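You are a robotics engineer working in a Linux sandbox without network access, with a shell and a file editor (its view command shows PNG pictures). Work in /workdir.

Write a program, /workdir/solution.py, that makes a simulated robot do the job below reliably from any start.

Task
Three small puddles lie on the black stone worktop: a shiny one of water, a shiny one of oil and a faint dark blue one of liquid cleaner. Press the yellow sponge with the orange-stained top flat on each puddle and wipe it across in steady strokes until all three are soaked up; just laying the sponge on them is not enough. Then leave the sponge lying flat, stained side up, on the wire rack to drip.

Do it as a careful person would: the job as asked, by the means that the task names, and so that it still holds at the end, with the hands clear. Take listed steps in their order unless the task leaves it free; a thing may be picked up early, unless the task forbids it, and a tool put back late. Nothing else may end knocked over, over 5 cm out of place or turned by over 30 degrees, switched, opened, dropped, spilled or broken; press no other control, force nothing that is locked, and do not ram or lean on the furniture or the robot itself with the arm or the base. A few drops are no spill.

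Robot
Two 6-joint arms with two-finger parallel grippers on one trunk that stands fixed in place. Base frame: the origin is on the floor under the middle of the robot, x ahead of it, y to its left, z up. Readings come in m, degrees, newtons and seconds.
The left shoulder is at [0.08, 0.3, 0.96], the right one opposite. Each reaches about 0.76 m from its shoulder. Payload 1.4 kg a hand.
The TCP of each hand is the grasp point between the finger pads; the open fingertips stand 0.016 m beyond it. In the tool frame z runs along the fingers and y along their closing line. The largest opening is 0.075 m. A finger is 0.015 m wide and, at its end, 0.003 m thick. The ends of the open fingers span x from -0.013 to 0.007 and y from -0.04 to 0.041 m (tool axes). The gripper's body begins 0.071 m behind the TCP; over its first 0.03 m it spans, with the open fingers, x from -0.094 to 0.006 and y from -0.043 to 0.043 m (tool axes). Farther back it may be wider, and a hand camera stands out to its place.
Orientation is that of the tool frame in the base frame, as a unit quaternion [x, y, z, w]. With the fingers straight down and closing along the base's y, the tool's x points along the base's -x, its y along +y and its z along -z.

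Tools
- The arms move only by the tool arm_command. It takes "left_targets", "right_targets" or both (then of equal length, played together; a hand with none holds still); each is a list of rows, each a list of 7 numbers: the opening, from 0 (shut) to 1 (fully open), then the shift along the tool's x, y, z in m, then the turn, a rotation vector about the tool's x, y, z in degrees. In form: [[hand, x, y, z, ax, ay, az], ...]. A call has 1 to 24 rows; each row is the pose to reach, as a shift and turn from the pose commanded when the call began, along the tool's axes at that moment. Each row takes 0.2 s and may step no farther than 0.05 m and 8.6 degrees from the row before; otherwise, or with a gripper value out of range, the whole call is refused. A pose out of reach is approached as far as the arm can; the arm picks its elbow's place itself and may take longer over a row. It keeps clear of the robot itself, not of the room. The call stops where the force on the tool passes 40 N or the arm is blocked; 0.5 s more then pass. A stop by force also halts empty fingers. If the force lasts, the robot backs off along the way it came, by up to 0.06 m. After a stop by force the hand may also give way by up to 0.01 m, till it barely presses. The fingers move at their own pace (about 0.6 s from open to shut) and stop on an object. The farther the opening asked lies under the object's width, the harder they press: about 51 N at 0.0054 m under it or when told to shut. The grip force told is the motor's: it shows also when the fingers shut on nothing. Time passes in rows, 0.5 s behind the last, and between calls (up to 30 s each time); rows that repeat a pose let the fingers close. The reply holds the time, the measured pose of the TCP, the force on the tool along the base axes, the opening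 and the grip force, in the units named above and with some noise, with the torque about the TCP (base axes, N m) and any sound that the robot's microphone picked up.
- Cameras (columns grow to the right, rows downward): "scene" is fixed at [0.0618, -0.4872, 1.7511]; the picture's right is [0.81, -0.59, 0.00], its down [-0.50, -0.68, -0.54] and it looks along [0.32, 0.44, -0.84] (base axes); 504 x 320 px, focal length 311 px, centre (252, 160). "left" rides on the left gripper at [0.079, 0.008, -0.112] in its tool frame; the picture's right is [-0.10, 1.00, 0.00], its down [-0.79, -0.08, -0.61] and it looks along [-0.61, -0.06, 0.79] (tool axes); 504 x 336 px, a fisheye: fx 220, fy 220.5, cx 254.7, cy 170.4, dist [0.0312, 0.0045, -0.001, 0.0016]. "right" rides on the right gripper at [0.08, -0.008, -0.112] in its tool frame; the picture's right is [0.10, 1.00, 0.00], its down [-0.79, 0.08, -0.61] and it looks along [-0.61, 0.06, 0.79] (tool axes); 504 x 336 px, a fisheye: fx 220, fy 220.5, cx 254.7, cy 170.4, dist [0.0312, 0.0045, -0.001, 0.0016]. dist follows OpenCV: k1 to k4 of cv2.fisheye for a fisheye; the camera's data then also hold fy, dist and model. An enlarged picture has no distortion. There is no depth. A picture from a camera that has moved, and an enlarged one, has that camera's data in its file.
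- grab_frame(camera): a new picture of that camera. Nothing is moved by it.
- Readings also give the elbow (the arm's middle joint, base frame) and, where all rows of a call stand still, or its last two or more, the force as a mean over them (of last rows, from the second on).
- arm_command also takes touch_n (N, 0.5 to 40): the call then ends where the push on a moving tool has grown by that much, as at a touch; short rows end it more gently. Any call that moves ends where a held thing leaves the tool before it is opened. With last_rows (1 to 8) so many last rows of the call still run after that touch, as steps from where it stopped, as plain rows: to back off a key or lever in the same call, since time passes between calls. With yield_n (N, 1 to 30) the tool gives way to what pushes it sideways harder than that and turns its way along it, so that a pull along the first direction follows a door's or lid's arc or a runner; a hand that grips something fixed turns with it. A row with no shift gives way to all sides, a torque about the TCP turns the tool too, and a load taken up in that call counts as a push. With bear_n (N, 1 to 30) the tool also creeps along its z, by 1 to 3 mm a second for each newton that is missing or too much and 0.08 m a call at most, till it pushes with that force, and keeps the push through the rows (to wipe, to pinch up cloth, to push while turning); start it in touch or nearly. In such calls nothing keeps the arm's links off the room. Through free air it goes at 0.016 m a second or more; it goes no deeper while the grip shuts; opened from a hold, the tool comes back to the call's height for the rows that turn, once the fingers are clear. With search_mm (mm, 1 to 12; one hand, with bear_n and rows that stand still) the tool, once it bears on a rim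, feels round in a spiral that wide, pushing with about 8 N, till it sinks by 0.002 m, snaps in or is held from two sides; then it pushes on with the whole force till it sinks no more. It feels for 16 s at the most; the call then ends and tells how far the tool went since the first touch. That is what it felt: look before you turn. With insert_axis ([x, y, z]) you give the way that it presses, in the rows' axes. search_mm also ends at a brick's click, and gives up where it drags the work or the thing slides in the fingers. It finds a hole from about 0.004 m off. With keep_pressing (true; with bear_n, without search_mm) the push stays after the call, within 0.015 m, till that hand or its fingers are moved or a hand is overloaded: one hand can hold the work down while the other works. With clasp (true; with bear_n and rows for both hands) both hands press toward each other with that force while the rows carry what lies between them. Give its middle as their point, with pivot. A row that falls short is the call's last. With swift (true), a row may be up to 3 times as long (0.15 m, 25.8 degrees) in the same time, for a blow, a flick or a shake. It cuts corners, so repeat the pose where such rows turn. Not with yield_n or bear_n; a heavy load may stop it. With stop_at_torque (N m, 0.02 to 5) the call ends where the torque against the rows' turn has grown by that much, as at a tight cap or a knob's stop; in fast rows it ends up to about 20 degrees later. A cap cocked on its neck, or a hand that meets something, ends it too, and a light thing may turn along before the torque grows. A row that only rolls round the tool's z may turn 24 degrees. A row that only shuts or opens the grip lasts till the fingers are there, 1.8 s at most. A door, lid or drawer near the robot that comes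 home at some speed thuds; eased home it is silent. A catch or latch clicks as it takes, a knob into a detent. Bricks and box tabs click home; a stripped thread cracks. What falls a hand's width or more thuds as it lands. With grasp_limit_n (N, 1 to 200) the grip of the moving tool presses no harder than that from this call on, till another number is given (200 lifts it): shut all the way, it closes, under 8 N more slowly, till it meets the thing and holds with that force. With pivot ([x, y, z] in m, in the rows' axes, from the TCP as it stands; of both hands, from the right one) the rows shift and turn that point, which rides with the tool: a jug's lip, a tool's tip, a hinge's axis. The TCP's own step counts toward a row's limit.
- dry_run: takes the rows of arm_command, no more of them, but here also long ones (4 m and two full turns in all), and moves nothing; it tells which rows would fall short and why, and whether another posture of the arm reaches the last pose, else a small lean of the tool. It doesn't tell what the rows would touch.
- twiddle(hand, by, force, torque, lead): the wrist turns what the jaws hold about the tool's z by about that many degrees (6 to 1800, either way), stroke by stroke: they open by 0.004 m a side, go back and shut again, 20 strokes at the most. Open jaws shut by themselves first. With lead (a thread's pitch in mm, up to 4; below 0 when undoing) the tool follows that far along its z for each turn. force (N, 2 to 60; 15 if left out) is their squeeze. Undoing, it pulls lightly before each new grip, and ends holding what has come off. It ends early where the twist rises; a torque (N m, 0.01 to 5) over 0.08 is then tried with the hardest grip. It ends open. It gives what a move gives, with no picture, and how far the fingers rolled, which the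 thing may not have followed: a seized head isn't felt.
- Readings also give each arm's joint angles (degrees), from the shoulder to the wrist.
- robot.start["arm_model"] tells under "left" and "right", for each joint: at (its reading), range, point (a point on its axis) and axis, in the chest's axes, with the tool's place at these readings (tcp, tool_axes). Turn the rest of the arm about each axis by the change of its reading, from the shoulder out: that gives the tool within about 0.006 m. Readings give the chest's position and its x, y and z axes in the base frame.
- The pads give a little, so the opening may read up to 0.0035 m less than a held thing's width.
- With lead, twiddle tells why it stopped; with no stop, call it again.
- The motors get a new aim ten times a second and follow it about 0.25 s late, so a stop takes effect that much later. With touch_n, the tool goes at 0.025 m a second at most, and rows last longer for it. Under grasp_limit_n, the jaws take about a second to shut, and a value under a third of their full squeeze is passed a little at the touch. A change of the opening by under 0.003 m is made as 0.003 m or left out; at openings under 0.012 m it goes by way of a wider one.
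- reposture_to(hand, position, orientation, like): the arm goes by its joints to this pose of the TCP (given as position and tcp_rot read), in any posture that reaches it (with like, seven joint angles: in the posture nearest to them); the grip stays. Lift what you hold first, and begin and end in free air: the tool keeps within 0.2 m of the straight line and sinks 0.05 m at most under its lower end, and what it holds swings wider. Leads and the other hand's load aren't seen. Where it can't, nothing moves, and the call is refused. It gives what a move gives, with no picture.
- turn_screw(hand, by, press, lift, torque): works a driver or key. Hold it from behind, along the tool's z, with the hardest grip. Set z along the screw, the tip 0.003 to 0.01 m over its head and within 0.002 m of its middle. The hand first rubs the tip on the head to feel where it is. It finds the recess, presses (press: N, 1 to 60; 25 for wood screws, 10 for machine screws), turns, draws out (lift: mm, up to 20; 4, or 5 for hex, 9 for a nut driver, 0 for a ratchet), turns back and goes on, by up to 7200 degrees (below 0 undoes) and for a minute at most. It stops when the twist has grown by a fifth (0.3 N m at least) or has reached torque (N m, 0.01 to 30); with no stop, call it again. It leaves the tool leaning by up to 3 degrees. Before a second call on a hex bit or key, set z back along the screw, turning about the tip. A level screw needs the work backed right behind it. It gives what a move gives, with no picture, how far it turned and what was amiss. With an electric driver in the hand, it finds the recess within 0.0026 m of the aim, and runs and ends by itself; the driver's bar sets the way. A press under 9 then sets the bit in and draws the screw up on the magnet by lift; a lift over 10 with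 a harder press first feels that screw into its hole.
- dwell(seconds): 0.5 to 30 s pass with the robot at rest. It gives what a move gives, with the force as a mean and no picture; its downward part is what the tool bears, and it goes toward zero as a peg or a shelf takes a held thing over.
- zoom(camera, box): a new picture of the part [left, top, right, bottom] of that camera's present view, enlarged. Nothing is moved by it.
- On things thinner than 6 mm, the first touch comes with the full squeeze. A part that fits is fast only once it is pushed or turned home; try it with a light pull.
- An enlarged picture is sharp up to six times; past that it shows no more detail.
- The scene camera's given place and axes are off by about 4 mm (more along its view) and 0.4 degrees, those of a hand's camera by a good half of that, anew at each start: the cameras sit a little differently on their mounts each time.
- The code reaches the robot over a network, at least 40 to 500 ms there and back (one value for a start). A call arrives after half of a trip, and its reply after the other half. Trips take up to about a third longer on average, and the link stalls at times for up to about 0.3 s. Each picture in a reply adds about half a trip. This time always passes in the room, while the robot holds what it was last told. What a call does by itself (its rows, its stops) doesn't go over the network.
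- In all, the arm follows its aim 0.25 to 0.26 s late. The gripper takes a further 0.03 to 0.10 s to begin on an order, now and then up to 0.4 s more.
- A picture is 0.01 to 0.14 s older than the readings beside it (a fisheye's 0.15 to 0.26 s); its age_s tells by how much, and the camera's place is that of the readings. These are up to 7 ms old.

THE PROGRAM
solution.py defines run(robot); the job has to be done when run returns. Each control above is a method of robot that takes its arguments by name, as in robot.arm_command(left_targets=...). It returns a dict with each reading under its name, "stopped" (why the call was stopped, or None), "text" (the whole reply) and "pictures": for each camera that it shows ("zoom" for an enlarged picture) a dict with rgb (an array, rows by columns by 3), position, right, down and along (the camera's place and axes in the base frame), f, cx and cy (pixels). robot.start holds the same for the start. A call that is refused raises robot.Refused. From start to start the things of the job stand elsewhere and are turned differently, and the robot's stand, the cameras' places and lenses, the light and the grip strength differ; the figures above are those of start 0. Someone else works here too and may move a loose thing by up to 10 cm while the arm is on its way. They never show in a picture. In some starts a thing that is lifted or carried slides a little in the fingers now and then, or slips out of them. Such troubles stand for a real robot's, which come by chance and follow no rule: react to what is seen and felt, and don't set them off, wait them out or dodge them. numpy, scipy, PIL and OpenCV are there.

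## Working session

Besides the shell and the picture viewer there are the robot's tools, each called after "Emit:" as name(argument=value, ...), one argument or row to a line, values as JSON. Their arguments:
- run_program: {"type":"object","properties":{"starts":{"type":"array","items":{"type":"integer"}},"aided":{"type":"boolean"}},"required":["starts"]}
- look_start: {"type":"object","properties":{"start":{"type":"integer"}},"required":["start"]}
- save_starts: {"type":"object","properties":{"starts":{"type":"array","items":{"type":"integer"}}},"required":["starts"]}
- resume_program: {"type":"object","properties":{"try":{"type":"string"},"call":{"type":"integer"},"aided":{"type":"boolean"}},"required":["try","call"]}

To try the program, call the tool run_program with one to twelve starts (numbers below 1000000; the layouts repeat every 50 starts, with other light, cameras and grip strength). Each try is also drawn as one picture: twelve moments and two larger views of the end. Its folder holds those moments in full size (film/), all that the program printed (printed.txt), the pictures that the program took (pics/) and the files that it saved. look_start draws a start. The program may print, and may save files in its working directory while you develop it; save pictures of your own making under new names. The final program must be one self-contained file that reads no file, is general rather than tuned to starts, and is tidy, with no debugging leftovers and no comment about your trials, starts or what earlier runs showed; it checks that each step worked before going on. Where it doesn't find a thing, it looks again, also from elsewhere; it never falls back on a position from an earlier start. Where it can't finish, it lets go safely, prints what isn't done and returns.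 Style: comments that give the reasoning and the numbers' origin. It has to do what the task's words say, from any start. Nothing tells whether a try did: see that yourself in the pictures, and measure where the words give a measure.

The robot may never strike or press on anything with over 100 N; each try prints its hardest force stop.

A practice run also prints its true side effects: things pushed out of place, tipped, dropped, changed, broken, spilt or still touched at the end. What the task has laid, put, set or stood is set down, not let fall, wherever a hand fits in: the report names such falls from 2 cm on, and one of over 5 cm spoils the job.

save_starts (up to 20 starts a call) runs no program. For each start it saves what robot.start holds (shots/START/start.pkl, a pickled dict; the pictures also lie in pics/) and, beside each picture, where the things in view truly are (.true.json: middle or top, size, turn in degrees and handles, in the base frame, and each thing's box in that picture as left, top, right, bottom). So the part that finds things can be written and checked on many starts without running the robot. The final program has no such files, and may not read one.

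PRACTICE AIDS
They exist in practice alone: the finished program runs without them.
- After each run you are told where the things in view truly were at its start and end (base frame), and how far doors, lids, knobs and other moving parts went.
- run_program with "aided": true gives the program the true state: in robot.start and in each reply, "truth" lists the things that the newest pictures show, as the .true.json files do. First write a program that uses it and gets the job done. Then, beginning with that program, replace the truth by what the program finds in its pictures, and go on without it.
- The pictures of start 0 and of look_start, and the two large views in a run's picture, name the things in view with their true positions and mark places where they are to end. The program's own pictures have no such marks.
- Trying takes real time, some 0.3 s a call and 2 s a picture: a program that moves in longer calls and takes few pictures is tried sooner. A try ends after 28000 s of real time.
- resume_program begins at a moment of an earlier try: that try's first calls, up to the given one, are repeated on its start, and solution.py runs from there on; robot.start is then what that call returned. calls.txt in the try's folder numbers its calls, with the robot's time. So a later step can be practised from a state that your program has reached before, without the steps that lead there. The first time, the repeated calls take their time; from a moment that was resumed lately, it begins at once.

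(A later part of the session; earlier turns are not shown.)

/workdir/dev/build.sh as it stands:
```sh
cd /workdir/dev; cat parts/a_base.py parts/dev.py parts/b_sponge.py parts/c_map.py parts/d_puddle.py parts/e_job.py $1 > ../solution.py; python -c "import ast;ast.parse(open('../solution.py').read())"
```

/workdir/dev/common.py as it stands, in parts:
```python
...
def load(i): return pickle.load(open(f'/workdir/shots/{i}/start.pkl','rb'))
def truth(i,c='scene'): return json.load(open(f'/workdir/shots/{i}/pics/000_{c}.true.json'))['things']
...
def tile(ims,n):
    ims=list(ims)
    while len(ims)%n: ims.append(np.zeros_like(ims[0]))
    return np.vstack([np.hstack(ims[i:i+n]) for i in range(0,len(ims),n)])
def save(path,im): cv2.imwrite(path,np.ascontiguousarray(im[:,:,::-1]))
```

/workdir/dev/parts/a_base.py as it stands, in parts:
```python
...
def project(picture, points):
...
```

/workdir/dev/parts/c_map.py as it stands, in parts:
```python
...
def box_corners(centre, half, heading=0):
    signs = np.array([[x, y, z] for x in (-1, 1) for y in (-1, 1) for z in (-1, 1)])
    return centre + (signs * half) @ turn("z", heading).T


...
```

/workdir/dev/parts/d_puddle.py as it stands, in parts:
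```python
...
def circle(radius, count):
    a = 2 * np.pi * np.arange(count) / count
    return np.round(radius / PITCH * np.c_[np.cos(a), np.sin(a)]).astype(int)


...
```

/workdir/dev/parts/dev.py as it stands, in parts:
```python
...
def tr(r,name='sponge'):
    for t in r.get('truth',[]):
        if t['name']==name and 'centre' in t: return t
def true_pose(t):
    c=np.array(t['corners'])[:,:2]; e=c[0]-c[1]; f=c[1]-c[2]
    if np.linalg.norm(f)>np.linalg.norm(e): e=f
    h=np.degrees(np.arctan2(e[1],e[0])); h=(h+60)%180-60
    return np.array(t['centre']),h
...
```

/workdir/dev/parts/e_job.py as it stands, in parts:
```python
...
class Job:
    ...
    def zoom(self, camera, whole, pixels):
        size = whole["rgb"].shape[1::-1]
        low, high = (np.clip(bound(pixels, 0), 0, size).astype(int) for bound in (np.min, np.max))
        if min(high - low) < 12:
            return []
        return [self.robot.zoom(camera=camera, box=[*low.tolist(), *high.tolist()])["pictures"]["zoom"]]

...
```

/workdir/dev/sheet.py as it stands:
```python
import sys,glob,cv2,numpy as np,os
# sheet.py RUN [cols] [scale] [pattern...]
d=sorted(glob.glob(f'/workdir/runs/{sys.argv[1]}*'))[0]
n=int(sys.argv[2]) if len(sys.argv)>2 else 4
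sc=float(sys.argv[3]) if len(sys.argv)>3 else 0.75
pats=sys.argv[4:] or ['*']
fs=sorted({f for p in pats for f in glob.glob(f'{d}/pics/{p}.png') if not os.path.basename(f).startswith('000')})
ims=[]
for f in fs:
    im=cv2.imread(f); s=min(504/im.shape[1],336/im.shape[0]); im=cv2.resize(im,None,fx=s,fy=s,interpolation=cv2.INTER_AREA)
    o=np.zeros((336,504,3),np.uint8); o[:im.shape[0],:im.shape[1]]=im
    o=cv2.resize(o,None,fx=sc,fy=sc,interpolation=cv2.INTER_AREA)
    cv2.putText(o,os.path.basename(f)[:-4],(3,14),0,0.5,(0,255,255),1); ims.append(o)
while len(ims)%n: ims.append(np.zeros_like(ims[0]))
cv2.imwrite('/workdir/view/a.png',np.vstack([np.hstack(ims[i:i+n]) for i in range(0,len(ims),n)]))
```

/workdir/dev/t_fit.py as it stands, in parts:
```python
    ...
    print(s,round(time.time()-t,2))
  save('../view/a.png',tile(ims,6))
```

```bash
cd /workdir; grep -v '^  [lr] t' runs/014_start40/log.txt | cut -c1-200 | head -70; echo; grep -v '^  [lr] t' runs/014_start45/log.txt | cut -c1-200 | head -50
```

```text
rack [0.6468, 0.1479, 0.918] -0.1420000046491623 0.4672 [([0.65, 0.16, 0.918], 0.0)]
scene fit [0.6375, -0.0479, 0.918] 90.4894 1.0 ([0.639, -0.033, 0.917], 89.4, 0.932)
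aligned [1.7916, -0.7061, 3.2089] -0.08919999748468399 -0.03180000185966492
puddle water [(0, 0.187, [0.496, -0.174], [0.075, 0.099]), (1, 0.351, [0.496, -0.174], [0.072, 0.083])]
puddle oil [(0, 0.085, [0.49, -0.055], [0.062, 0.067]), (1, 0.05, [0.495, -0.059], [0.061, 0.074])]
puddle cleaner [(0, 0.346, [0.637, -0.176], [0.075, 0.081]), (1, 0.27, [0.632, -0.17], [0.075, 0.089])]
scene fit [0.6374, -0.0478, 0.918] 90.4644 1.0 ([0.639, -0.033, 0.917], 89.4, 0.932)
take right [40, 42, 44, 46] None
drag [0.6374, -0.0478, 0.918] 90.4644 [0.6174, -0.0678, 0.918] 30.4644
hand fit [0.0071, 0.0196, 0.0009] [-0.9187, 1.1022, 1.4042] 0.9583
scene fit [0.621, -0.0677, 0.9182] 28.9264 1.0 ([0.622, -0.052, 0.917], 28.9, 0.932)
take right [40, 42, 44, 46] 40
hand fit [0.0024, 0.0184, 0.0005] [-1.3919, 0.6525, 2.7059] 1.0
hand fit [-0.0006, 0.0031, -0.0007] [-1.2716, 0.6898, 2.9355] 0.9917
entered [0.0002, 0.0003, -0.0014] ([0.622, -0.052, 0.917], 28.9, 0.932)
gripped 0.0354 9.8 [0.0018, 0.0218, -0.0016] ([0.621, -0.048, 0.918], 28.7, 0.935)
([0.454, -0.06, 0.919], 0.0, 0.941)
set down [0.621, -0.0677, 0.9182] 28.9264 ([0.628, -0.048, 0.917], 30.2, 0.935)
rack [0.6468, 0.1509, 0.918] -0.12890000641345978 0.4685 [([0.65, 0.16, 0.918], 0.0)]
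scene fit [0.6256, -0.0631, 0.9182] 27.7228 1.0 ([0.627, -0.048, 0.917], 27.1, 0.932)
aligned [1.9164, -0.6981, 3.3849] -0.07069999724626541 -0.020800000056624413
remains {'water': [0, 0], 'oil': [0, 255], 'cleaner': [0, 0]}
scene fit [0.6257, -0.063, 0.9182] 27.7308 1.0 ([0.627, -0.048, 0.917], 27.1, 0.932)
take right [34, 36, 38, 40, 42, 44, 46] 42
hand fit [0.0025, 0.0178, -0.0004] [-1.4241, 0.606, 2.5866] 0.9917
hand fit [0.0036, 0.006, -0.0013] [-1.0297, -0.3403, 3.0401] 0.9333
entered [0.0035, -0.001, -0.0041] ([0.627, -0.048, 0.917], 27.1, 0.932)
gripped 0.0352 10.6 [0.0097, 0.0246, -0.0057] ([0.627, -0.045, 0.918], 27.2, 0.934)
set down [0.6257, -0.063, 0.9182] 27.7308 ([0.625, -0.041, 0.917], 26.9, 0.934)
rack [0.6467, 0.1479, 0.918] -0.09880000352859497 0.4681 [([0.65, 0.16, 0.918], 0.0)]
scene fit [0.6237, -0.0555, 0.9183] 28.6183 1.0 ([0.625, -0.041, 0.917], 28.6, 0.932)
aligned [-2.8185, -0.6653, 0.226] -0.0617000013589859 -0.029100000858306885
remains {'water': [0, 1025], 'oil': [0, 750], 'cleaner': [0, 0]}
scene fit [0.6237, -0.0555, 0.9183] 28.6433 1.0 ([0.625, -0.041, 0.917], 28.6, 0.932)
take right [34, 36, 38, 40, 42, 44, 46] 42
hand fit [0.0024, 0.018, -0.0002] [-1.3602, 0.5556, 2.6848] 0.9917
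hand fit [-0.0008, 0.0033, -0.0002] [-1.3784, 0.6595, 2.7921] 0.9917
entered [-0.0002, -0.0011, 0.0014] ([0.625, -0.041, 0.917], 28.6, 0.932)
gripped 0.0337 8.8 [0.002, 0.0203, 0.0011] ([0.625, -0.037, 0.918], 28.7, 0.935)
set down [0.6237, -0.0555, 0.9183] 28.6433 ([0.627, -0.033, 0.918], 28.4, 0.935)
rack [0.6468, 0.1479, 0.918] -0.13830000162124634 0.4686 [([0.65, 0.16, 0.918], 0.0)]
scene fit [0.6249, -0.048, 0.9183] 28.6474 1.0 ([0.626, -0.033, 0.917], 28.9, 0.932)
aligned [1.7406, -0.7003, 3.1519] -0.07739999890327454 -0.025200000032782555
remains {'water': [0, 0], 'oil': [0, 343], 'cleaner': [0, 0]}
scene fit [0.6249, -0.048, 0.9183] 28.6607 1.0 ([0.626, -0.033, 0.917], 28.9, 0.932)
take left [34, 36, 38, 40, 42, 44, 46] None
drag [0.6249, -0.048, 0.9183] 28.6607 [0.5249, -0.048, 0.9183] -1.3393
hand fit [0.001, 0.0095, 0.0014] [-0.8532, 2.7397, 0.6794] 0.9667
scene fit [0.5429, -0.0542, 0.9181] -10.6251 1.0 ([0.546, -0.038, 0.917], -11.6, 0.932)
take left [34, 36, 38, 40, 42, 44, 46] 42
hand fit [-0.0001, 0.0126, 0.0005] [-3.2295, 1.9833, 0.4583] 0.9833
hand fit [0.0018, 0.0095, -0.0057] [-3.2416, -6.8209, 8.4634] 0.725
entered [0.0001, -0.0006, 0.0018] ([0.547, -0.038, 0.917], -8.9, 0.932)
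gripped 0.0354 9.9 [0.0018, 0.0214, -0.0035] ([0.548, -0.034, 0.917], -6.3, 0.934)
set down [0.547, 0.2081, 0.935] 0 ([0.549, 0.229, 0.929], 4.1, 0.949)
rack [1.004, -0.1114, 0.918] 85.9655990600586 0.0219 [([0.477, 1.007, 0.0], -37.0)]
scene fit [0.5437, 0.2161, 0.9181] 3.2141 1.0 ([0.547, 0.228, 0.917], 3.2, 0.932)
inset -0.4029
scene fit [0.5437, 0.2161, 0.9181] 3.25 1.0 ([0.547, 0.228, 0.917], 3.2, 0.932)
take right [34, 36, 38, 40, 42, 44, 46] None

rack [0.6556, 0.208, 0.918] -0.03720000013709068 0.3281 [([0.65, 0.21, 0.918], 0.0)]
scene fit [0.6422, 0.0236, 0.9171] -5.5712 0.8833 ([0.636, 0.029, 0.917], -5.7, 0.932)
aligned [4.2691, -1.0572, -0.6869] -0.1362999975681305 -0.006500000134110451
puddle water [(0, 0.265, [0.505, -0.111], [0.073, 0.088]), (1, 0.339, [0.503, -0.111], [0.077, 0.088])]
puddle oil [(0, 0.04, [0.518, 0.02], [0.087, 0.09]), (1, 0.051, [0.505, 0.011], [0.065, 0.075])]
puddle cleaner [(0, 0.327, [0.646, -0.111], [0.075, 0.092]), (1, 0.244, [0.647, -0.106], [0.079, 0.094])]
scene fit [0.6423, 0.0236, 0.9171] -5.588 0.8833 ([0.636, 0.029, 0.917], -5.7, 0.932)
take right range(46, 48, 2) None
drag [0.6423, 0.0236, 0.9171] -5.588 [0.5823, 0.0036, 0.9171] 9.412
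hand fit [-0.0086, 0.0151, 0.0168] [4.25, 0.0876, -0.0293] 0.9917
scene fit [0.5928, 0.0202, 0.9172] 15.2071 0.8833 ([0.587, 0.026, 0.917], 14.8, 0.932)
take right range(46, 48, 2) 46
hand fit [-0.0106, 0.0154, 0.0148] [4.791, -0.475, -0.2379] 0.975
hand fit [-0.0006, -0.0016, -0.0007] [4.8692, -0.4369, -0.2692] 0.9833
entered [0.0008, -0.0045, -0.0004] ([0.619, 0.033, 0.917], 41.8, 0.933)
gripped 0.0331 4.3 [-0.0091, 0.009, 0.0133] ([0.623, 0.037, 0.917], 45.5, 0.934)
SLIPPED None ([0.544, -0.122, 0.922], 42.7, 0.943)
scene fit [0.5491, -0.1261, 0.9174] 42.4007 0.9583 ([0.544, -0.12, 0.917], 41.8, 0.932)
take right range(46, 48, 2) 46
hand fit [-0.0064, 0.0068, 0.0146] [1.7147, -2.1026, -0.6235] 0.9667
hand fit [-0.0021, 0.0016, 0.0002] [1.6279, -2.0084, -0.1246] 0.9833
entered [-0.0006, -0.001, 0.0008] ([0.544, -0.12, 0.917], 41.8, 0.932)
gripped 0.0346 7.5 [-0.0081, 0.0071, 0.0155] ([0.547, -0.121, 0.918], 42.1, 0.936)
([0.46, -0.135, 0.919], -0.7, 0.94)
set down [0.5491, -0.1261, 0.9174] 42.4007 ([0.553, -0.119, 0.918], 44.1, 0.937)
rack [0.6576, 0.2143, 0.918] 0.2502000033855438 0.3301 [([0.651, 0.215, 0.918], 0.0)]
scene fit [0.5539, -0.1262, 0.9174] 34.1294 0.9667 ([0.548, -0.12, 0.917], 33.7, 0.932)
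aligned [4.2663, -1.0842, -0.269] -0.1023000031709671 -0.00860000029206276
remains {'water': [0, 0], 'oil': [144, 0], 'cleaner': [0, 0]}
scene fit [0.5539, -0.1262, 0.9174] 34.1129 0.9583 ([0.548, -0.12, 0.917], 33.7, 0.932)
take left [34, 36, 38, 40, 42, 44, 46] None
drag [0.5539, -0.1262, 0.9174] 34.1129 [0.5339, -0.0862, 0.9174] -25.8871
hand fit [0.0003, 0.0086, -0.0012] [3.0553, -1.4403, -1.2107] 0.9083
scene fit [0.5353, -0.0929, 0.9174] -26.8036 0.9917 ([0.53, -0.087, 0.917], -27.1, 0.932)
take left [34, 36, 38, 40, 42, 44, 46] 42
hand fit [-0.0008, 0.0086, 0.0002] [1.7265, 1.945, -1.1764] 0.9833
hand fit [0.0015, -0.0, -0.0007] [2.1554, 2.0959, -0.4175] 0.95
entered [-0.0005, -0.0008, 0.0006] ([0.53, -0.087, 0.917], -27.1, 0.932)
gripped 0.0342 8.0 [-0.0002, 0.0078, 0.0001] ([0.531, -0.089, 0.918], -26.9, 0.935)
SLIPPED stopped in row 3 (left hand): the held thing left the tool; the commanded pose is now the measured one ([0.529, -0.086, 0.94], -26.3, 0.959)
rack [0.6577, 0.2143, 0.918] 0.2296999990940094 0.3289 [([0.651, 0.215, 0.918], 0.0)]
scene fit [0.5339, -0.0904, 0.9176] -27.8005 0.9917 ([0.529, -0.085, 0.917], -28.0, 0.932)
inset -0.2245
scene fit [0.5339, -0.0904, 0.9176] -27.7853 0.9917 ([0.529, -0.085, 0.917], -28.0, 0.932)
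take left [34, 36, 38, 40, 42, 44, 46] 42
hand fit [-0.0005, 0.0087, 0.0001] [1.8257, 1.896, -1.3179] 0.975
hand fit [0.0019, 0.0005, -0.0004] [2.1272, 2.1391, -0.5914] 0.9583
entered [0.0013, -0.0, 0.002] ([0.529, -0.085, 0.917], -28.0, 0.932)
gripped 0.0342 8.0 [0.0023, 0.0083, 0.0018] ([0.531, -0.084, 0.918], -28.1, 0.935)
set down [0.5574, 0.2739, 0.935] 0 ([0.557, 0.28, 0.937], 0.7, 0.955)
```

```bash
cd /workdir/dev; python sheet.py 014_start27 3 1.0 '042_*' '043_*' '045_*' '046_*' '056_*' '102_*' '103_*' '112_*' '119_*'; grep -n -B3 -A12 'set down \[0.547' ../runs/014_start40/log.txt | cut -c1-190
```

```text
260-  l t=488.6 p=[0.543, 0.225, 0.946] off=[-1, -5, -12] rot=[0, 1, 0] tilt=41 hd=9 F=[1.3, 0.0, -1.7] w=0.0354 gf=9.0
261-  l t=489.8 p=[0.544, 0.229, 0.942] off=[0, -5, -8] rot=[0, 1, 0] tilt=41 hd=9 F=[4.4, -1.6, 0.4] w=0.0354 gf=9.2
262-  l t=491.1 p=[0.543, 0.229, 0.939] off=[-1, -6, -8] rot=[0, 1, 0] tilt=41 hd=9 F=[3.5, -1.8, 0.9] w=0.0354 gf=8.9
263:set down [0.547, 0.2081, 0.935] 0 ([0.549, 0.229, 0.929], 4.1, 0.949)
264-  l t=493.5 p=[0.543, 0.229, 0.939] off=[-1, -6, -8] rot=[0, 1, 0] tilt=41 hd=9 F=[3.0, -0.8, 0.8] w=0.075 gf=0.0
265-  l t=495.8 p=[0.486, 0.223, 1.006] off=[1, -3, -10] rot=[0, 1, 0] tilt=41 hd=8 F=[0.6, 0.5, -1.8] w=0.075 gf=0.0
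266-  l t=500.3 p=[0.155, 0.56, 1.039] off=[-1, -3, -1] rot=[0, 0, 0] tilt=12 hd=70 F=[-0.6, -3.6, -2.8] w=0.075 gf=0.0
267-rack [1.004, -0.1114, 0.918] 85.9655990600586 0.0219 [([0.477, 1.007, 0.0], -37.0)]
268-scene fit [0.5437, 0.2161, 0.9181] 3.2141 1.0 ([0.547, 0.228, 0.917], 3.2, 0.932)
269-inset -0.4029
270-scene fit [0.5437, 0.2161, 0.9181] 3.25 1.0 ([0.547, 0.228, 0.917], 3.2, 0.932)
271-take right [34, 36, 38, 40, 42, 44, 46] None
```

View /workdir/view/a.png

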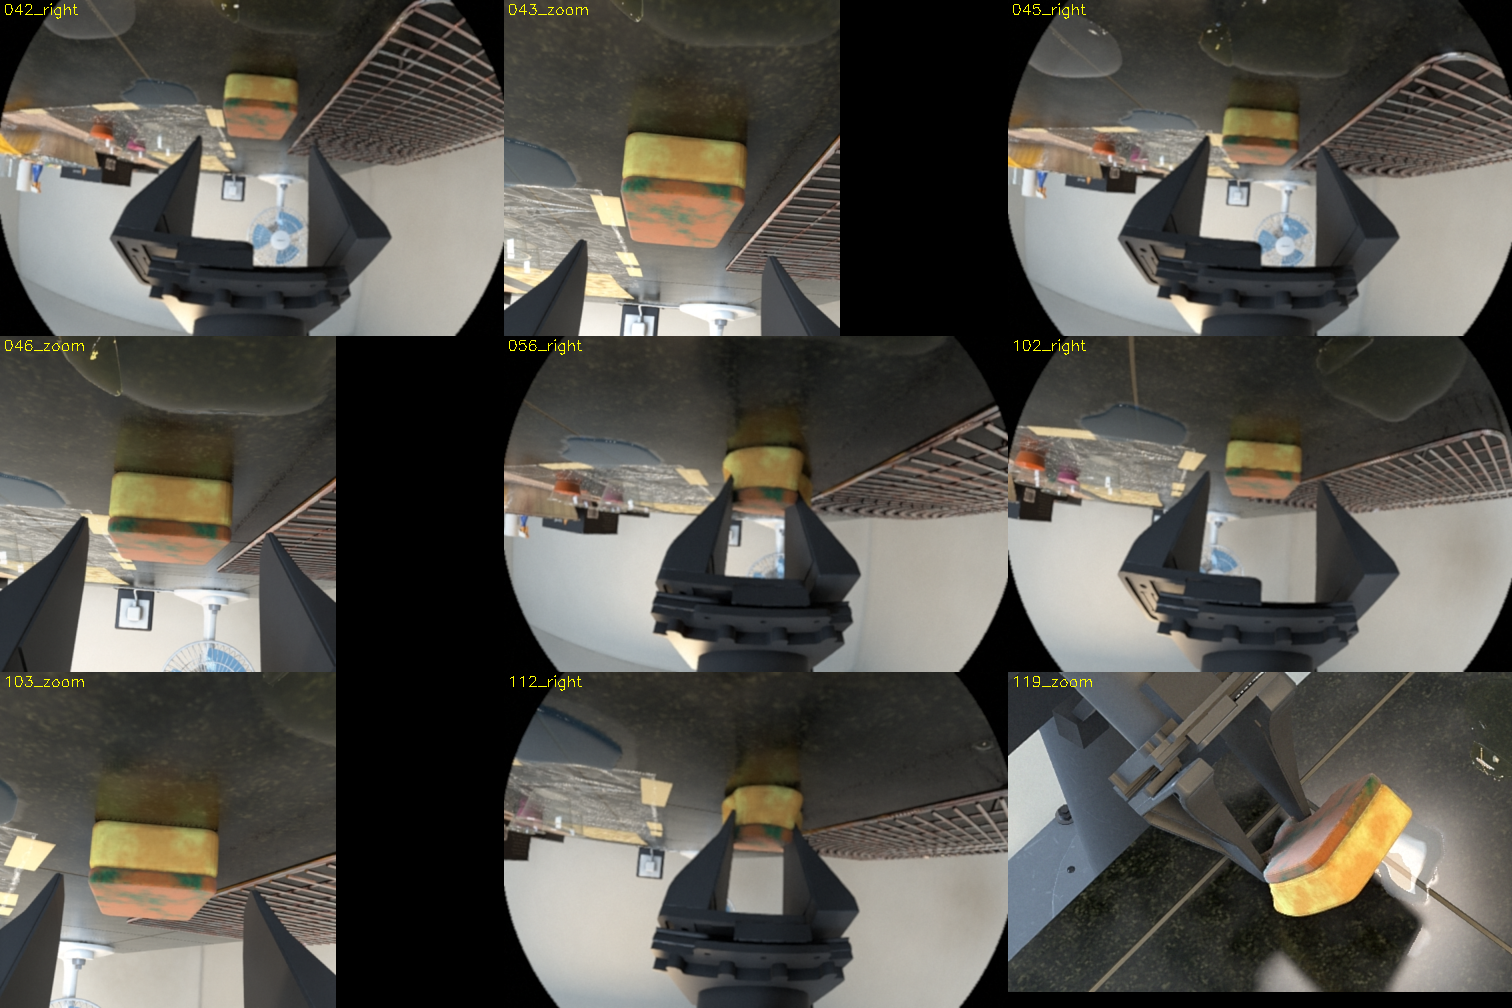

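```bash
cd /workdir/dev; sed -n 40,58p ../runs/014_start27/calls.txt | cut -c1-220; python - <<'E'
from common import *
import collections
print(collections.Counter(str([t.get('size') for t in truth(i) if t['name']=='sponge']) for i in range(50)))
print([t for t in truth(27) if t['name']=='sponge'])
E
cat t_fit.py | head -20
```

```text
40 46.1 s arm_command
41 47.2 s arm_command
42 48.9 s arm_command
43 49.9 s arm_command
44 51.6 s arm_command
45 51.8 s grab_frame
46 53.5 s arm_command
47 53.7 s grab_frame
48 53.9 s grab_frame
49 55.6 s arm_command
50 55.7 s grab_frame
51 57.3 s arm_command
52 59.3 s arm_command
53 64.4 s arm_command
54 64.6 s grab_frame
55 64.8 s zoom
56 65.2 s grab_frame
57 69.7 s arm_command
58 72.0 s arm_command
Counter({'[None]': 50})
[{'name': 'sponge', 'centre': [0.584, -0.033, 0.917], 'corners': [[0.628, -0.064, 0.929], [0.629, -0.004, 0.918], [0.54, -0.002, 0.904], [0.539, -0.062, 0.918]], 'top_z': 0.932, 'box': [270, 211, 318, 257]}]
import glob,json,time
from common import loadpic,tile,save
for f in ['a_base','dev','b_sponge']: exec(open(f'parts/{f}.py').read())
def LP(f):
    p=loadpic(f)
    for k in ('position','right','down','along'): p[k]=np.array(p[k])
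    return p
def draw(p,m,c,r,tag):
    im=p['rgb'].copy(); cv2.drawContours(im,cv2.findContours(m.astype(np.uint8),0,1)[0],-1,(255,0,255),1)
    cv2.polylines(im,[np.round(outline(p,c+sponge_shape()@r.T)-0.5).astype(np.int32)],True,(0,255,255),1)
    ys,xs=np.nonzero(m); im=im[max(0,ys.min()-15):ys.max()+15,max(0,xs.min()-15):xs.max()+15]
    s=min(260/im.shape[1],220/im.shape[0]); im=cv2.resize(im,None,fx=s,fy=s,interpolation=cv2.INTER_AREA)
    o=np.zeros((220,260,3),np.uint8); o[:im.shape[0],:im.shape[1]]=im; cv2.putText(o,tag,(3,14),0,0.5,(255,255,0),1); return o
if __name__=='__main__':
  ims=[]
  for d in sorted(glob.glob('../runs/010*')):
    log=json.load(open(d+'/log.json')); c,h=true_pose(tr(log))
    z=sorted(glob.glob(d+'/pics/*zoom.png'))
    s=d[-3:]
    for f in z[-3:-1]:
```

```bash
cd /workdir/dev; cat > x1.py <<'E'


def run(robot):
    print([k for k in robot.start], list(robot.start.get('pictures',{})))
    r=robot.start
    R=Rotation.from_quat(r['right_tcp_rot']).as_matrix()
    sc=robot.grab_frame(camera='scene')['pictures']['scene']
    uv=project(sc,box_corners(np.array([0.56,-0.03,0.92]),[0.06,0.06,0.02]))
    box=[*uv.min(0).astype(int).tolist(),*uv.max(0).astype(int).tolist()]
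    for k in range(6):
        robot.zoom(camera='right',box=[170,90,340,200])
        z=robot.zoom(camera='scene',box=box); t=tr(z)
        print(z['right_position'],t['centre'],round(true_pose(t)[1],1))
        robot.arm_command(right_targets=[[1,*(R.T@[0.008,0,0]),0,0,0]])
E
sh build.sh x1.py
```

```text
(no output)
```

Emit:
resume_program(
  try="014_start27",
  call=41,
  aided=true,
)

```text
start 27: the program crashed; ended at 48 s after 3 calls; force stops 0; side effects: none; picture: runs/015_start27/film.png
truly, at the start (base frame, m): sponge middle [0.584, -0.033, 0.917]; drying rack top [0.6, 0.16, 0.918], turned 0.0 degrees; drying rack middle [0.6, 0.16, 0.909], turned 0.0 degrees
truly, at the end (base frame, m): sponge middle [0.584, -0.033, 0.917]; drying rack top [0.6, 0.16, 0.918], turned 0.0 degrees; top left island unit drawer middle [0.567, -0.04, 0.769], slid to 0.0 (shut 0.0, open 0.475); drying rack middle [0.6, 0.16, 0.909], turned 0.0 degrees; empty portion cup middle [0.71, -0.205, 0.917], turned -90.0 degrees; second left island unit drawer middle [0.567, -0.04, 0.628], slid to 0.0 (shut 0.0, open 0.475); empty portion cup middle [0.795, -0.22, 0.917], turned -90.0 degrees; cup of orange wash middle [0.729, -0.332, 0.917], turned -90.0 degrees; third left island unit drawer middle [0.567, -0.04, 0.486], slid to 0.0 (shut 0.0, open 0.475)
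truly, parts that move: top left island unit drawer slides from 0 (shut) to 475 (open) mm: 0 at the start, 0 to 0 on the way, 0 at the end; second left island unit drawer slides from 0 (shut) to 475 (open) mm: 0 at the start, 0 to 0 on the way, 0 at the end; third left island unit drawer slides from 0 (shut) to 475 (open) mm: 0 at the start, 0 to 0 on the way, 0 at the end
['stopped', 'text', 'clock', 'left_position', 'left_tcp_rot', 'left_wrist_force', 'left_moment', 'left_grip_width', 'left_gripper_force', 'left_joint angles', 'left_elbow', 'right_position', 'right_tcp_rot', 'right_wrist_force', 'right_moment', 'right_grip_width', 'right_gripper_force', 'right_joint angles', 'right_elbow', "right joints allow a turn about the tool's z of", 'chest position', 'chest axes', 'truth', 'pictures', 'arm_model'] []
Traceback (most recent call last):
  File "solution.py", line 818, in run
    print(z['right_position'],t['centre'],round(true_pose(t)[1],1))
          ~^^^^^^^^^^^^^^^^^^
KeyError: 'right_position'
```

```bash
cd /workdir/dev; sed -i "s/print(z\['right_position'\],t/print(r['right_position'],t/; s/        robot.arm_command(right/        r=robot.arm_command(right/; s/^    print(\[k for.*$//" x1.py; sh build.sh x1.py
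```

```text
(no output)
```

Emit:
resume_program(
  try="014_start27",
  call=41,
  aided=true,
)

```text
start 27: the program ran to its end; ended at 56 s after 19 calls; force stops 0; side effects: none; picture: runs/016_start27/film.png
truly, at the start (base frame, m): sponge middle [0.584, -0.033, 0.917]; drying rack top [0.6, 0.16, 0.918], turned 0.0 degrees; drying rack middle [0.6, 0.16, 0.909], turned 0.0 degrees
truly, at the end (base frame, m): sponge middle [0.595, -0.027, 0.917]; drying rack top [0.6, 0.16, 0.918], turned 0.0 degrees; top left island unit drawer middle [0.567, -0.04, 0.769], slid to 0.0 (shut 0.0, open 0.475); drying rack middle [0.6, 0.16, 0.909], turned 0.0 degrees; empty portion cup middle [0.71, -0.205, 0.917], turned -90.0 degrees; second left island unit drawer middle [0.567, -0.04, 0.628], slid to 0.0 (shut 0.0, open 0.475); empty portion cup middle [0.795, -0.22, 0.917], turned -90.0 degrees; cup of orange wash middle [0.729, -0.332, 0.917], turned -90.0 degrees; cup of rose wash middle [0.85, -0.316, 0.917], turned -90.0 degrees; third left island unit drawer middle [0.567, -0.04, 0.486], slid to 0.0 (shut 0.0, open 0.475); cup with dried pink paint middle [0.82, -0.384, 0.917], turned -90.0 degrees
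truly, parts that move: top left island unit drawer slides from 0 (shut) to 475 (open) mm: 0 at the start, 0 to 0 on the way, 0 at the end; second left island unit drawer slides from 0 (shut) to 475 (open) mm: 0 at the start, 0 to 0 on the way, 0 at the end; third left island unit drawer slides from 0 (shut) to 475 (open) mm: 0 at the start, 0 to 0 on the way, 0 at the end
[0.5028, -0.0251, 0.9301] [0.584, -0.033, 0.917] -1.3
[0.5071, -0.0264, 0.9235] [0.584, -0.033, 0.917] -1.3
[0.5175, -0.025, 0.9274] [0.584, -0.033, 0.917] -1.3
[0.5249, -0.024, 0.9267] [0.584, -0.033, 0.917] -1.3
[0.5336, -0.0244, 0.9277] [0.588, -0.031, 0.917] 0.6
[0.5414, -0.024, 0.9264] [0.59, -0.029, 0.917] 1.9
```

```bash
cd /workdir/dev; python sheet.py 016_start27 4 0.85 '*zoom'
```

```text
(no output)
```

View /workdir/view/a.png

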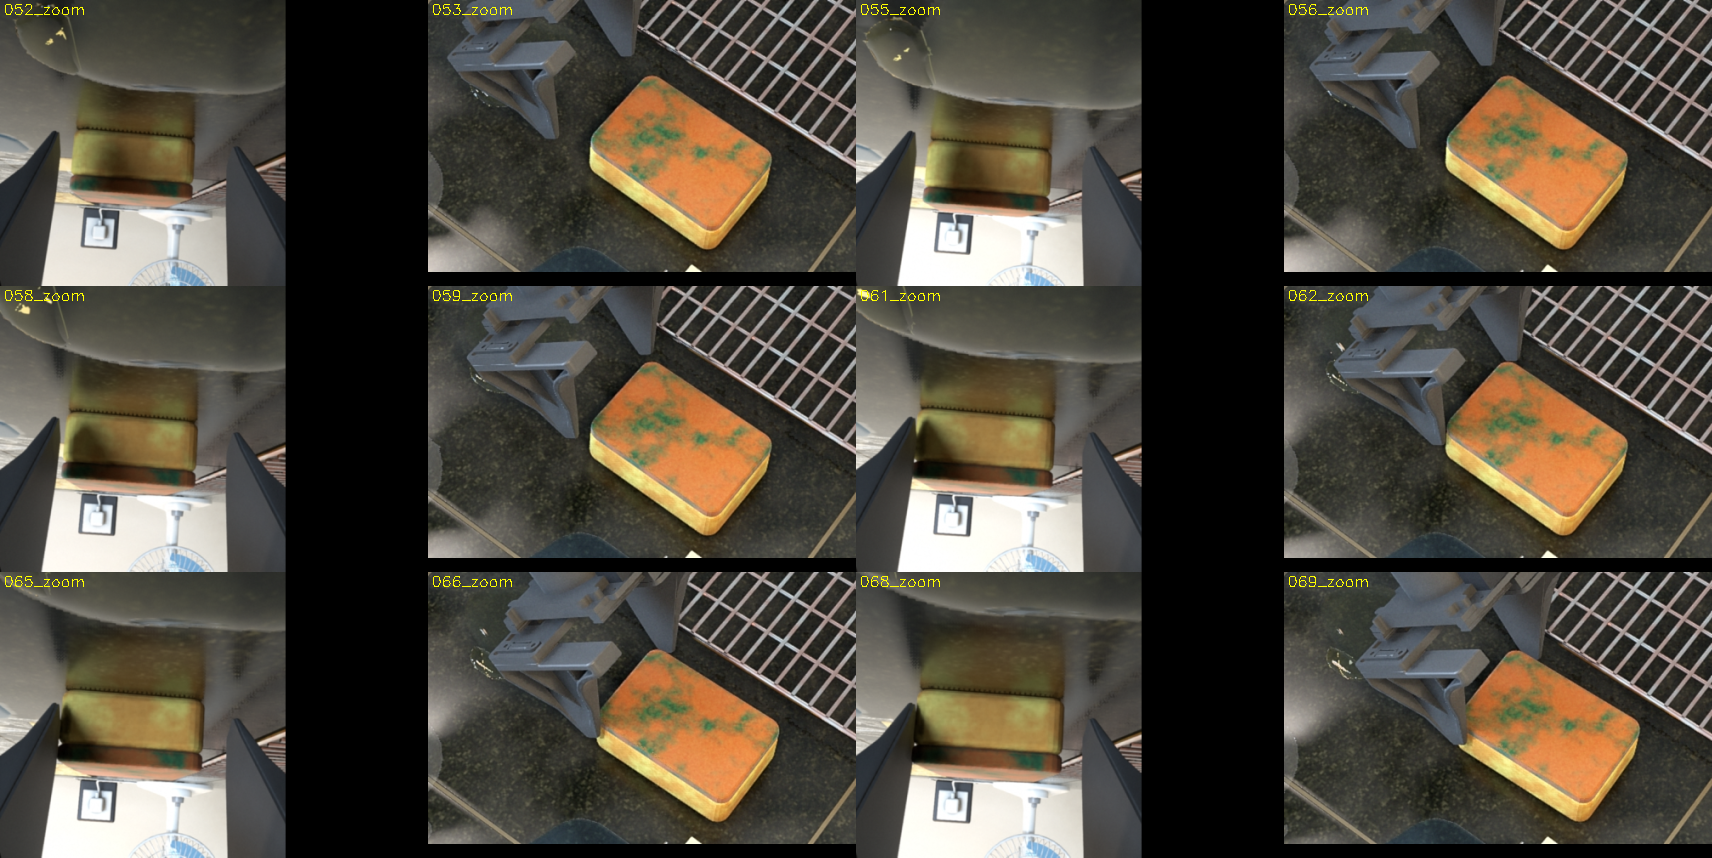

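```bash
cd /workdir/dev; cat > t_fing.py <<'E'
from t_fit import *
from common import load
import sys
ims=[]
for i in (27,45,40,34,0,5):
  s=load(i)
  for hand in ('right','left'):
    p=s['pictures'][hand]; R=Rotation.from_quat(s[hand+'_tcp_rot']).as_matrix(); t=np.array(s[hand+'_position'])
    for k in ('position','right','down','along'): p[k]=np.array(p[k])
    print(i,hand,np.round(R.T@(p['position']-t),4),np.round(R.T@p['right'],3),np.round(R.T@p['along'],3),round(p['f'],1),round(p['cx'],1),round(p['cy'],1))
    x0,y0,S=175,115,4
    im=cv2.resize(p['rgb'][y0:y0+70,x0:x0+160],None,fx=S,fy=S,interpolation=cv2.INTER_CUBIC)
    im=(255*(im/255.)**0.6).astype(np.uint8)
    for y in (-0.0375,0.0375):
      for x in (-0.005,0,0.005):
        uv=(project(p,t+R@[x,y,0.016])-[x0,y0])*S
        cv2.circle(im,tuple(uv.astype(int).tolist()),2,(255,0,0),-1)
    cv2.putText(im,f'{i} {hand}',(3,14),0,0.5,(255,255,0),1); ims.append(im)
save('../view/a.png',tile(ims,2)[:])
E
python t_fing.py
```

```text
27 right [ 0.079  -0.0071 -0.1118] [ 0.098  0.995 -0.001] [-0.608  0.061  0.792] 220.0 254.7 170.4
27 left [ 0.0782  0.0074 -0.1127] [-0.096  0.995 -0.001] [-0.609 -0.058  0.791] 220.0 254.7 170.4
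45 right [ 0.0796 -0.007  -0.1118] [ 0.098  0.995 -0.   ] [-0.608  0.06   0.791] 220.0 254.7 170.4
45 left [ 0.0787  0.0079 -0.1127] [-0.098  0.995  0.   ] [-0.609 -0.06   0.791] 220.0 254.7 170.4
40 right [ 0.0787 -0.0077 -0.1118] [ 0.099  0.995 -0.002] [-0.61   0.062  0.79 ] 220.0 254.7 170.4
40 left [ 0.0792  0.0067 -0.1125] [-0.097  0.995 -0.001] [-0.61  -0.059  0.79 ] 220.0 254.7 170.4
34 right [ 0.0791 -0.0074 -0.1119] [0.097 0.995 0.   ] [-0.609  0.059  0.791] 220.0 254.7 170.4
34 left [ 0.0792  0.0068 -0.1121] [-0.098  0.995 -0.   ] [-0.609 -0.06   0.791] 220.0 254.7 170.4
0 right [ 0.0802 -0.0076 -0.1117] [ 0.099  0.995 -0.   ] [-0.608  0.061  0.792] 220.0 254.7 170.4
0 left [ 0.0786  0.0087 -0.1124] [-0.096  0.995 -0.001] [-0.608 -0.058  0.792] 220.0 254.7 170.4
5 right [ 0.0791 -0.0088 -0.1121] [ 0.099  0.995 -0.001] [-0.608  0.061  0.792] 220.0 254.7 170.4
5 left [ 0.0807  0.0076 -0.1126] [-0.097  0.995 -0.002] [-0.609 -0.058  0.791] 220.0 254.7 170.4
```

View /workdir/view/a.png

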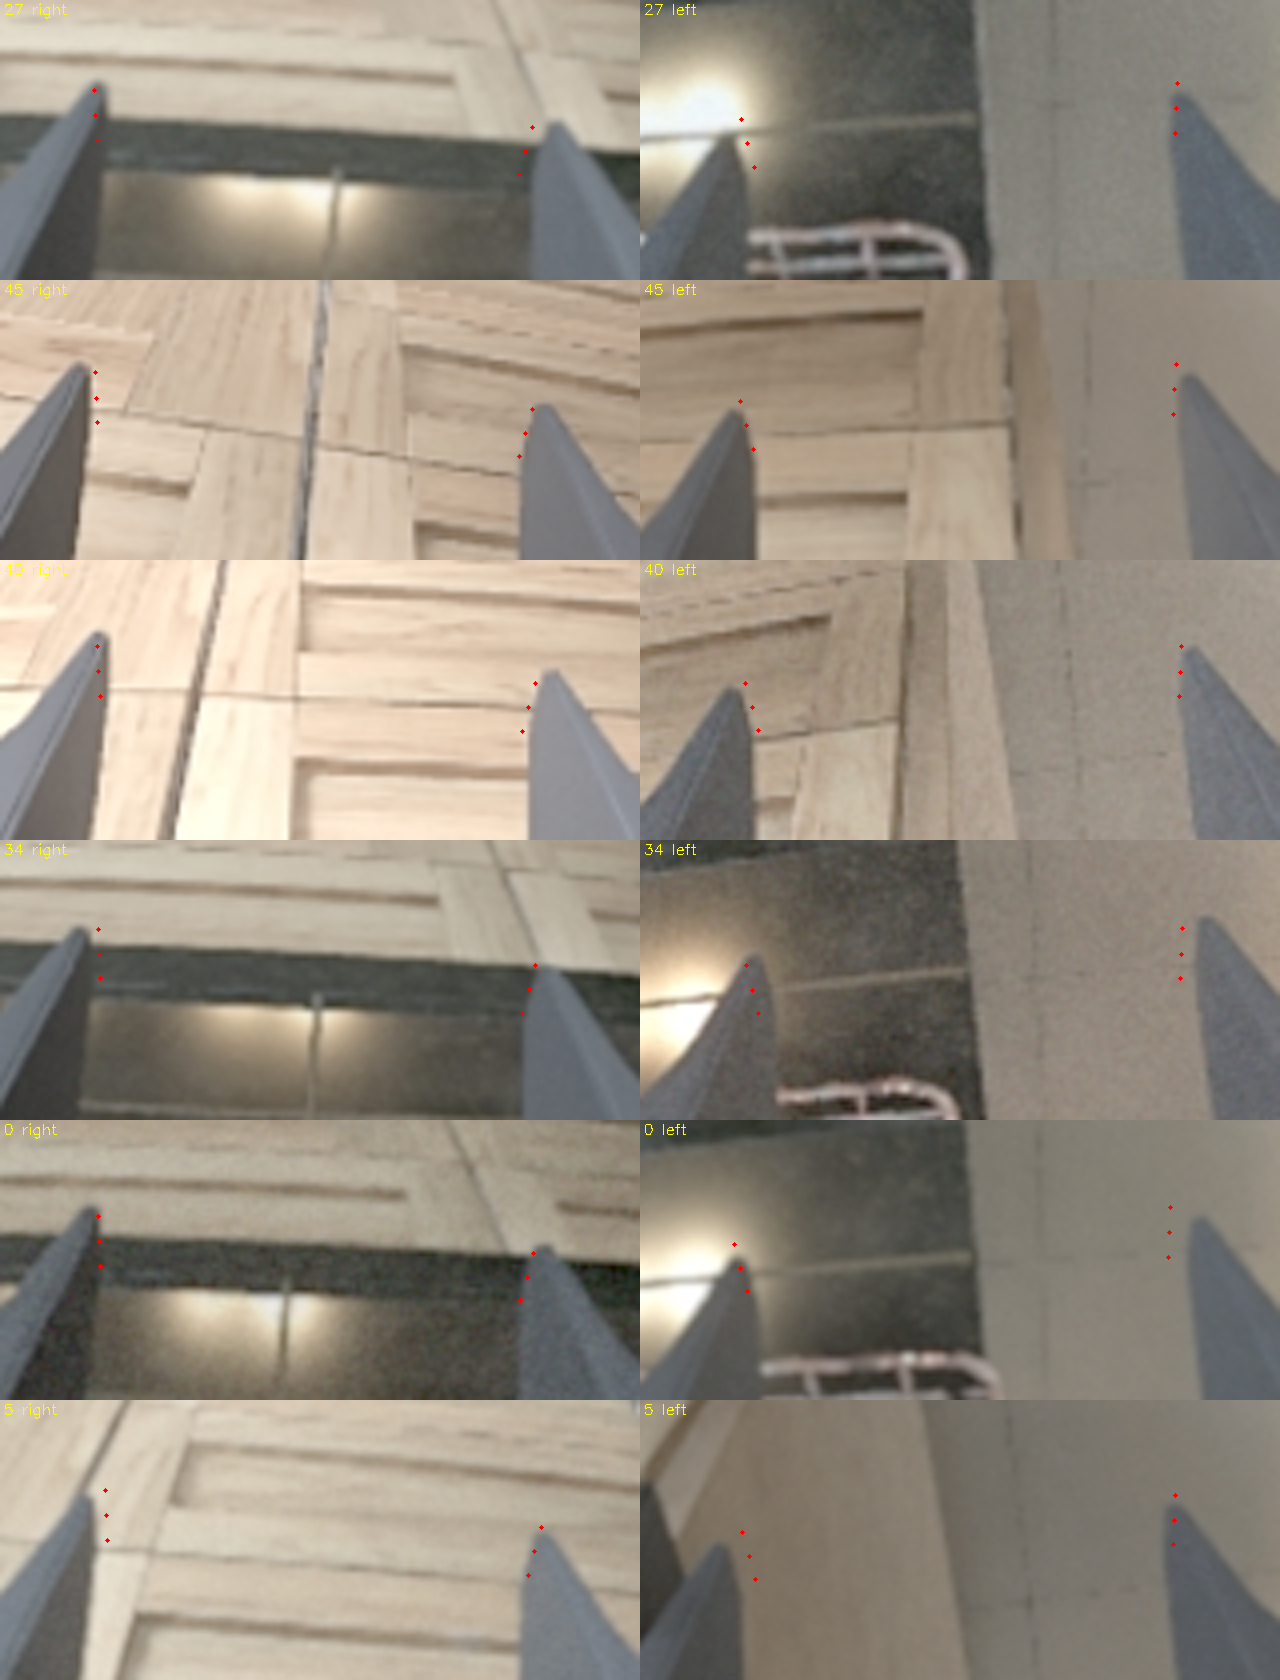

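```bash
cd /workdir/dev; grep -E ' 4(8[6-9]|9[0-9])\.[0-9] s' ../runs/014_start40/calls.txt; sed -n 243,262p ../runs/014_start40/log.txt | cut -c1-170; cat > x2.py <<'E'


def run(robot):
    r=robot.start
    R=Rotation.from_quat(r['left_tcp_rot']).as_matrix()
    sc=robot.grab_frame(camera='scene')['pictures']['scene']
    uv=project(sc,box_corners(np.array([0.53,0.23,0.94]),[0.07,0.06,0.03]))
    box=[*uv.min(0).astype(int).tolist(),*uv.max(0).astype(int).tolist()]
    def look():
        robot.zoom(camera='left',box=[150,70,360,210]); robot.zoom(camera='scene',box=box)
    look()
    robot.arm_command(left_targets=[[1,0,0,0,0,0,0]]*3); look()
    robot.arm_command(left_targets=[[1,*(R.T@[-0.01*k,0,0.0067*k]),0,0,0] for k in (1,2,3)]); look()
    robot.arm_command(left_targets=[[1,*(R.T@[-0.0075*k,0,0.0125*k]),0,0,0] for k in (1,2,3,4)]); look()
E
sh build.sh x2.py
```

```text
314 488.6 s arm_command
315 489.8 s arm_command
316 491.1 s arm_command
317 491.5 s grab_frame
318 493.5 s arm_command
319 495.8 s arm_command
  l t=458.9 p=[0.158, 0.559, 1.04] off=[3, -4, 0] rot=[0, 0, 0] tilt=12 hd=70 F=[-0.5, -3.9, -1.1] w=0.0301 gf=0.1
scene fit [0.5429, -0.0542, 0.9181] -10.6251 1.0 ([0.546, -0.038, 0.917], -11.6, 0.932)
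take left [34, 36, 38, 40, 42, 44, 46] 42
  l t=466.2 p=[0.273, 0.118, 1.037] off=[-1, -2, -3] rot=[0, 0, 0] tilt=12 hd=-40 F=[-4.9, 4.1, -4.5] w=0.075 gf=0.2
  l t=468.6 p=[0.463, -0.038, 0.985] off=[-1, 1, -2] rot=[0, 1, 0] tilt=41 hd=-11 F=[-3.4, 5.1, -1.3] w=0.075 gf=0.0
hand fit [-0.0001, 0.0126, 0.0005] [-3.2295, 1.9833, 0.4583] 0.9833
  l t=471.3 p=[0.462, -0.029, 0.934] off=[-2, -2, -14] rot=[1, 1, 0] tilt=41 hd=-11 F=[3.8, -4.2, -0.2] w=0.075 gf=0.1
hand fit [0.0018, 0.0095, -0.0057] [-3.2416, -6.8209, 8.4634] 0.725
  l t=473.9 p=[0.466, -0.027, 0.935] off=[-1, 0, -1] rot=[0, 0, -1] tilt=42 hd=-3 F=[-3.0, 4.0, -0.2] w=0.075 gf=0.1
  l t=475.2 p=[0.466, -0.031, 0.931] off=[1, -2, 4] rot=[0, 0, 0] tilt=42 hd=-2 F=[0.7, 0.8, 2.1] w=0.075 gf=0.1
  l t=477.1 p=[0.498, -0.031, 0.919] off=[-3, -3, 1] rot=[0, 0, 0] tilt=43 hd=-2 F=[-8.9, 6.5, -1.7] w=0.075 gf=0.1
  l t=478.4 p=[0.503, -0.031, 0.92] off=[-2, -4, -1] rot=[0, -1, 0] tilt=43 hd=-2 F=[-5.6, 4.1, -2.3] w=0.075 gf=0.1
  l t=480.2 p=[0.54, -0.032, 0.924] off=[-2, -5, 1] rot=[0, -1, 0] tilt=43 hd=-2 F=[-5.4, 4.4, -1.7] w=0.075 gf=0.0
entered [0.0001, -0.0006, 0.0018] ([0.547, -0.038, 0.917], -8.9, 0.932)
  l t=482.7 p=[0.542, -0.034, 0.926] off=[0, -6, 3] rot=[-1, -1, 0] tilt=43 hd=-2 F=[0.6, -0.9, 2.1] w=0.0354 gf=9.9
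gripped 0.0354 9.9 [0.0018, 0.0214, -0.0035] ([0.548, -0.034, 0.917], -6.3, 0.934)
  l t=485.3 p=[0.54, -0.031, 0.956] off=[-2, -3, -1] rot=[0, 0, 0] tilt=42 hd=-2 F=[-10.3, 9.5, -4.4] w=0.0354 gf=9.0
  l t=488.6 p=[0.543, 0.225, 0.946] off=[-1, -5, -12] rot=[0, 1, 0] tilt=41 hd=9 F=[1.3, 0.0, -1.7] w=0.0354 gf=9.0
  l t=489.8 p=[0.544, 0.229, 0.942] off=[0, -5, -8] rot=[0, 1, 0] tilt=41 hd=9 F=[4.4, -1.6, 0.4] w=0.0354 gf=9.2
  l t=491.1 p=[0.543, 0.229, 0.939] off=[-1, -6, -8] rot=[0, 1, 0] tilt=41 hd=9 F=[3.5, -1.8, 0.9] w=0.0354 gf=8.9
```

Emit:
resume_program(
  try="014_start40",
  call=317,
  aided=true,
)

```text
start 40: the program ran to its end; ended at 502 s after 12 calls; force stops 0; side effects: drying rack tipped; drying rack on the floor; drying rack was pushed out of place; picture: runs/017_start40/film.png
truly, at the start (base frame, m): sponge middle [0.639, -0.033, 0.917]; drying rack top [0.65, 0.16, 0.918], turned 0.0 degrees; drying rack middle [0.65, 0.16, 0.909], turned 0.0 degrees; top left island unit drawer middle [0.617, -0.04, 0.769], slid to 0.0 (shut 0.0, open 0.475)
truly, at the end (base frame, m): sponge middle [0.546, 0.228, 0.917]; drying rack top [0.477, 1.007, 0.0], turned -37.0 degrees; top left island unit drawer middle [0.617, -0.04, 0.769], slid to 0.0 (shut 0.0, open 0.475)
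truly, parts that move: top left island unit drawer slides from 0 (shut) to 475 (open) mm: 0 at the start, 0 to 0 on the way, 0 at the end; second left island unit drawer slides from 0 (shut) to 475 (open) mm: 0 at the start, 0 to 0 on the way, 0 at the end; third left island unit drawer slides from 0 (shut) to 475 (open) mm: 0 at the start, 0 to 0 on the way, 0 at the end
```

```bash
cd /workdir/dev; ls ../runs/017_start40/pics | tail -20 | tr '\n' ' '; python sheet.py 017_start40 4 0.85 '*zoom' ; cp ../view/a.png ../view/b.png; ls ../runs/014_start40/pics/*left.png | tail -5
```

```text
362_scene.json 362_scene.png 363_scene.json 363_scene.png 364_zoom.json 364_zoom.png 365_zoom.json 365_zoom.png 367_zoom.json 367_zoom.png 368_zoom.json 368_zoom.png 370_zoom.json 370_zoom.png 371_zoom.json 371_zoom.png 373_zoom.json 373_zoom.png 374_zoom.json 374_zoom.png ../runs/014_start40/pics/000_left.png
../runs/014_start40/pics/320_left.png
../runs/014_start40/pics/334_left.png
../runs/014_start40/pics/337_left.png
../runs/014_start40/pics/347_left.png
```

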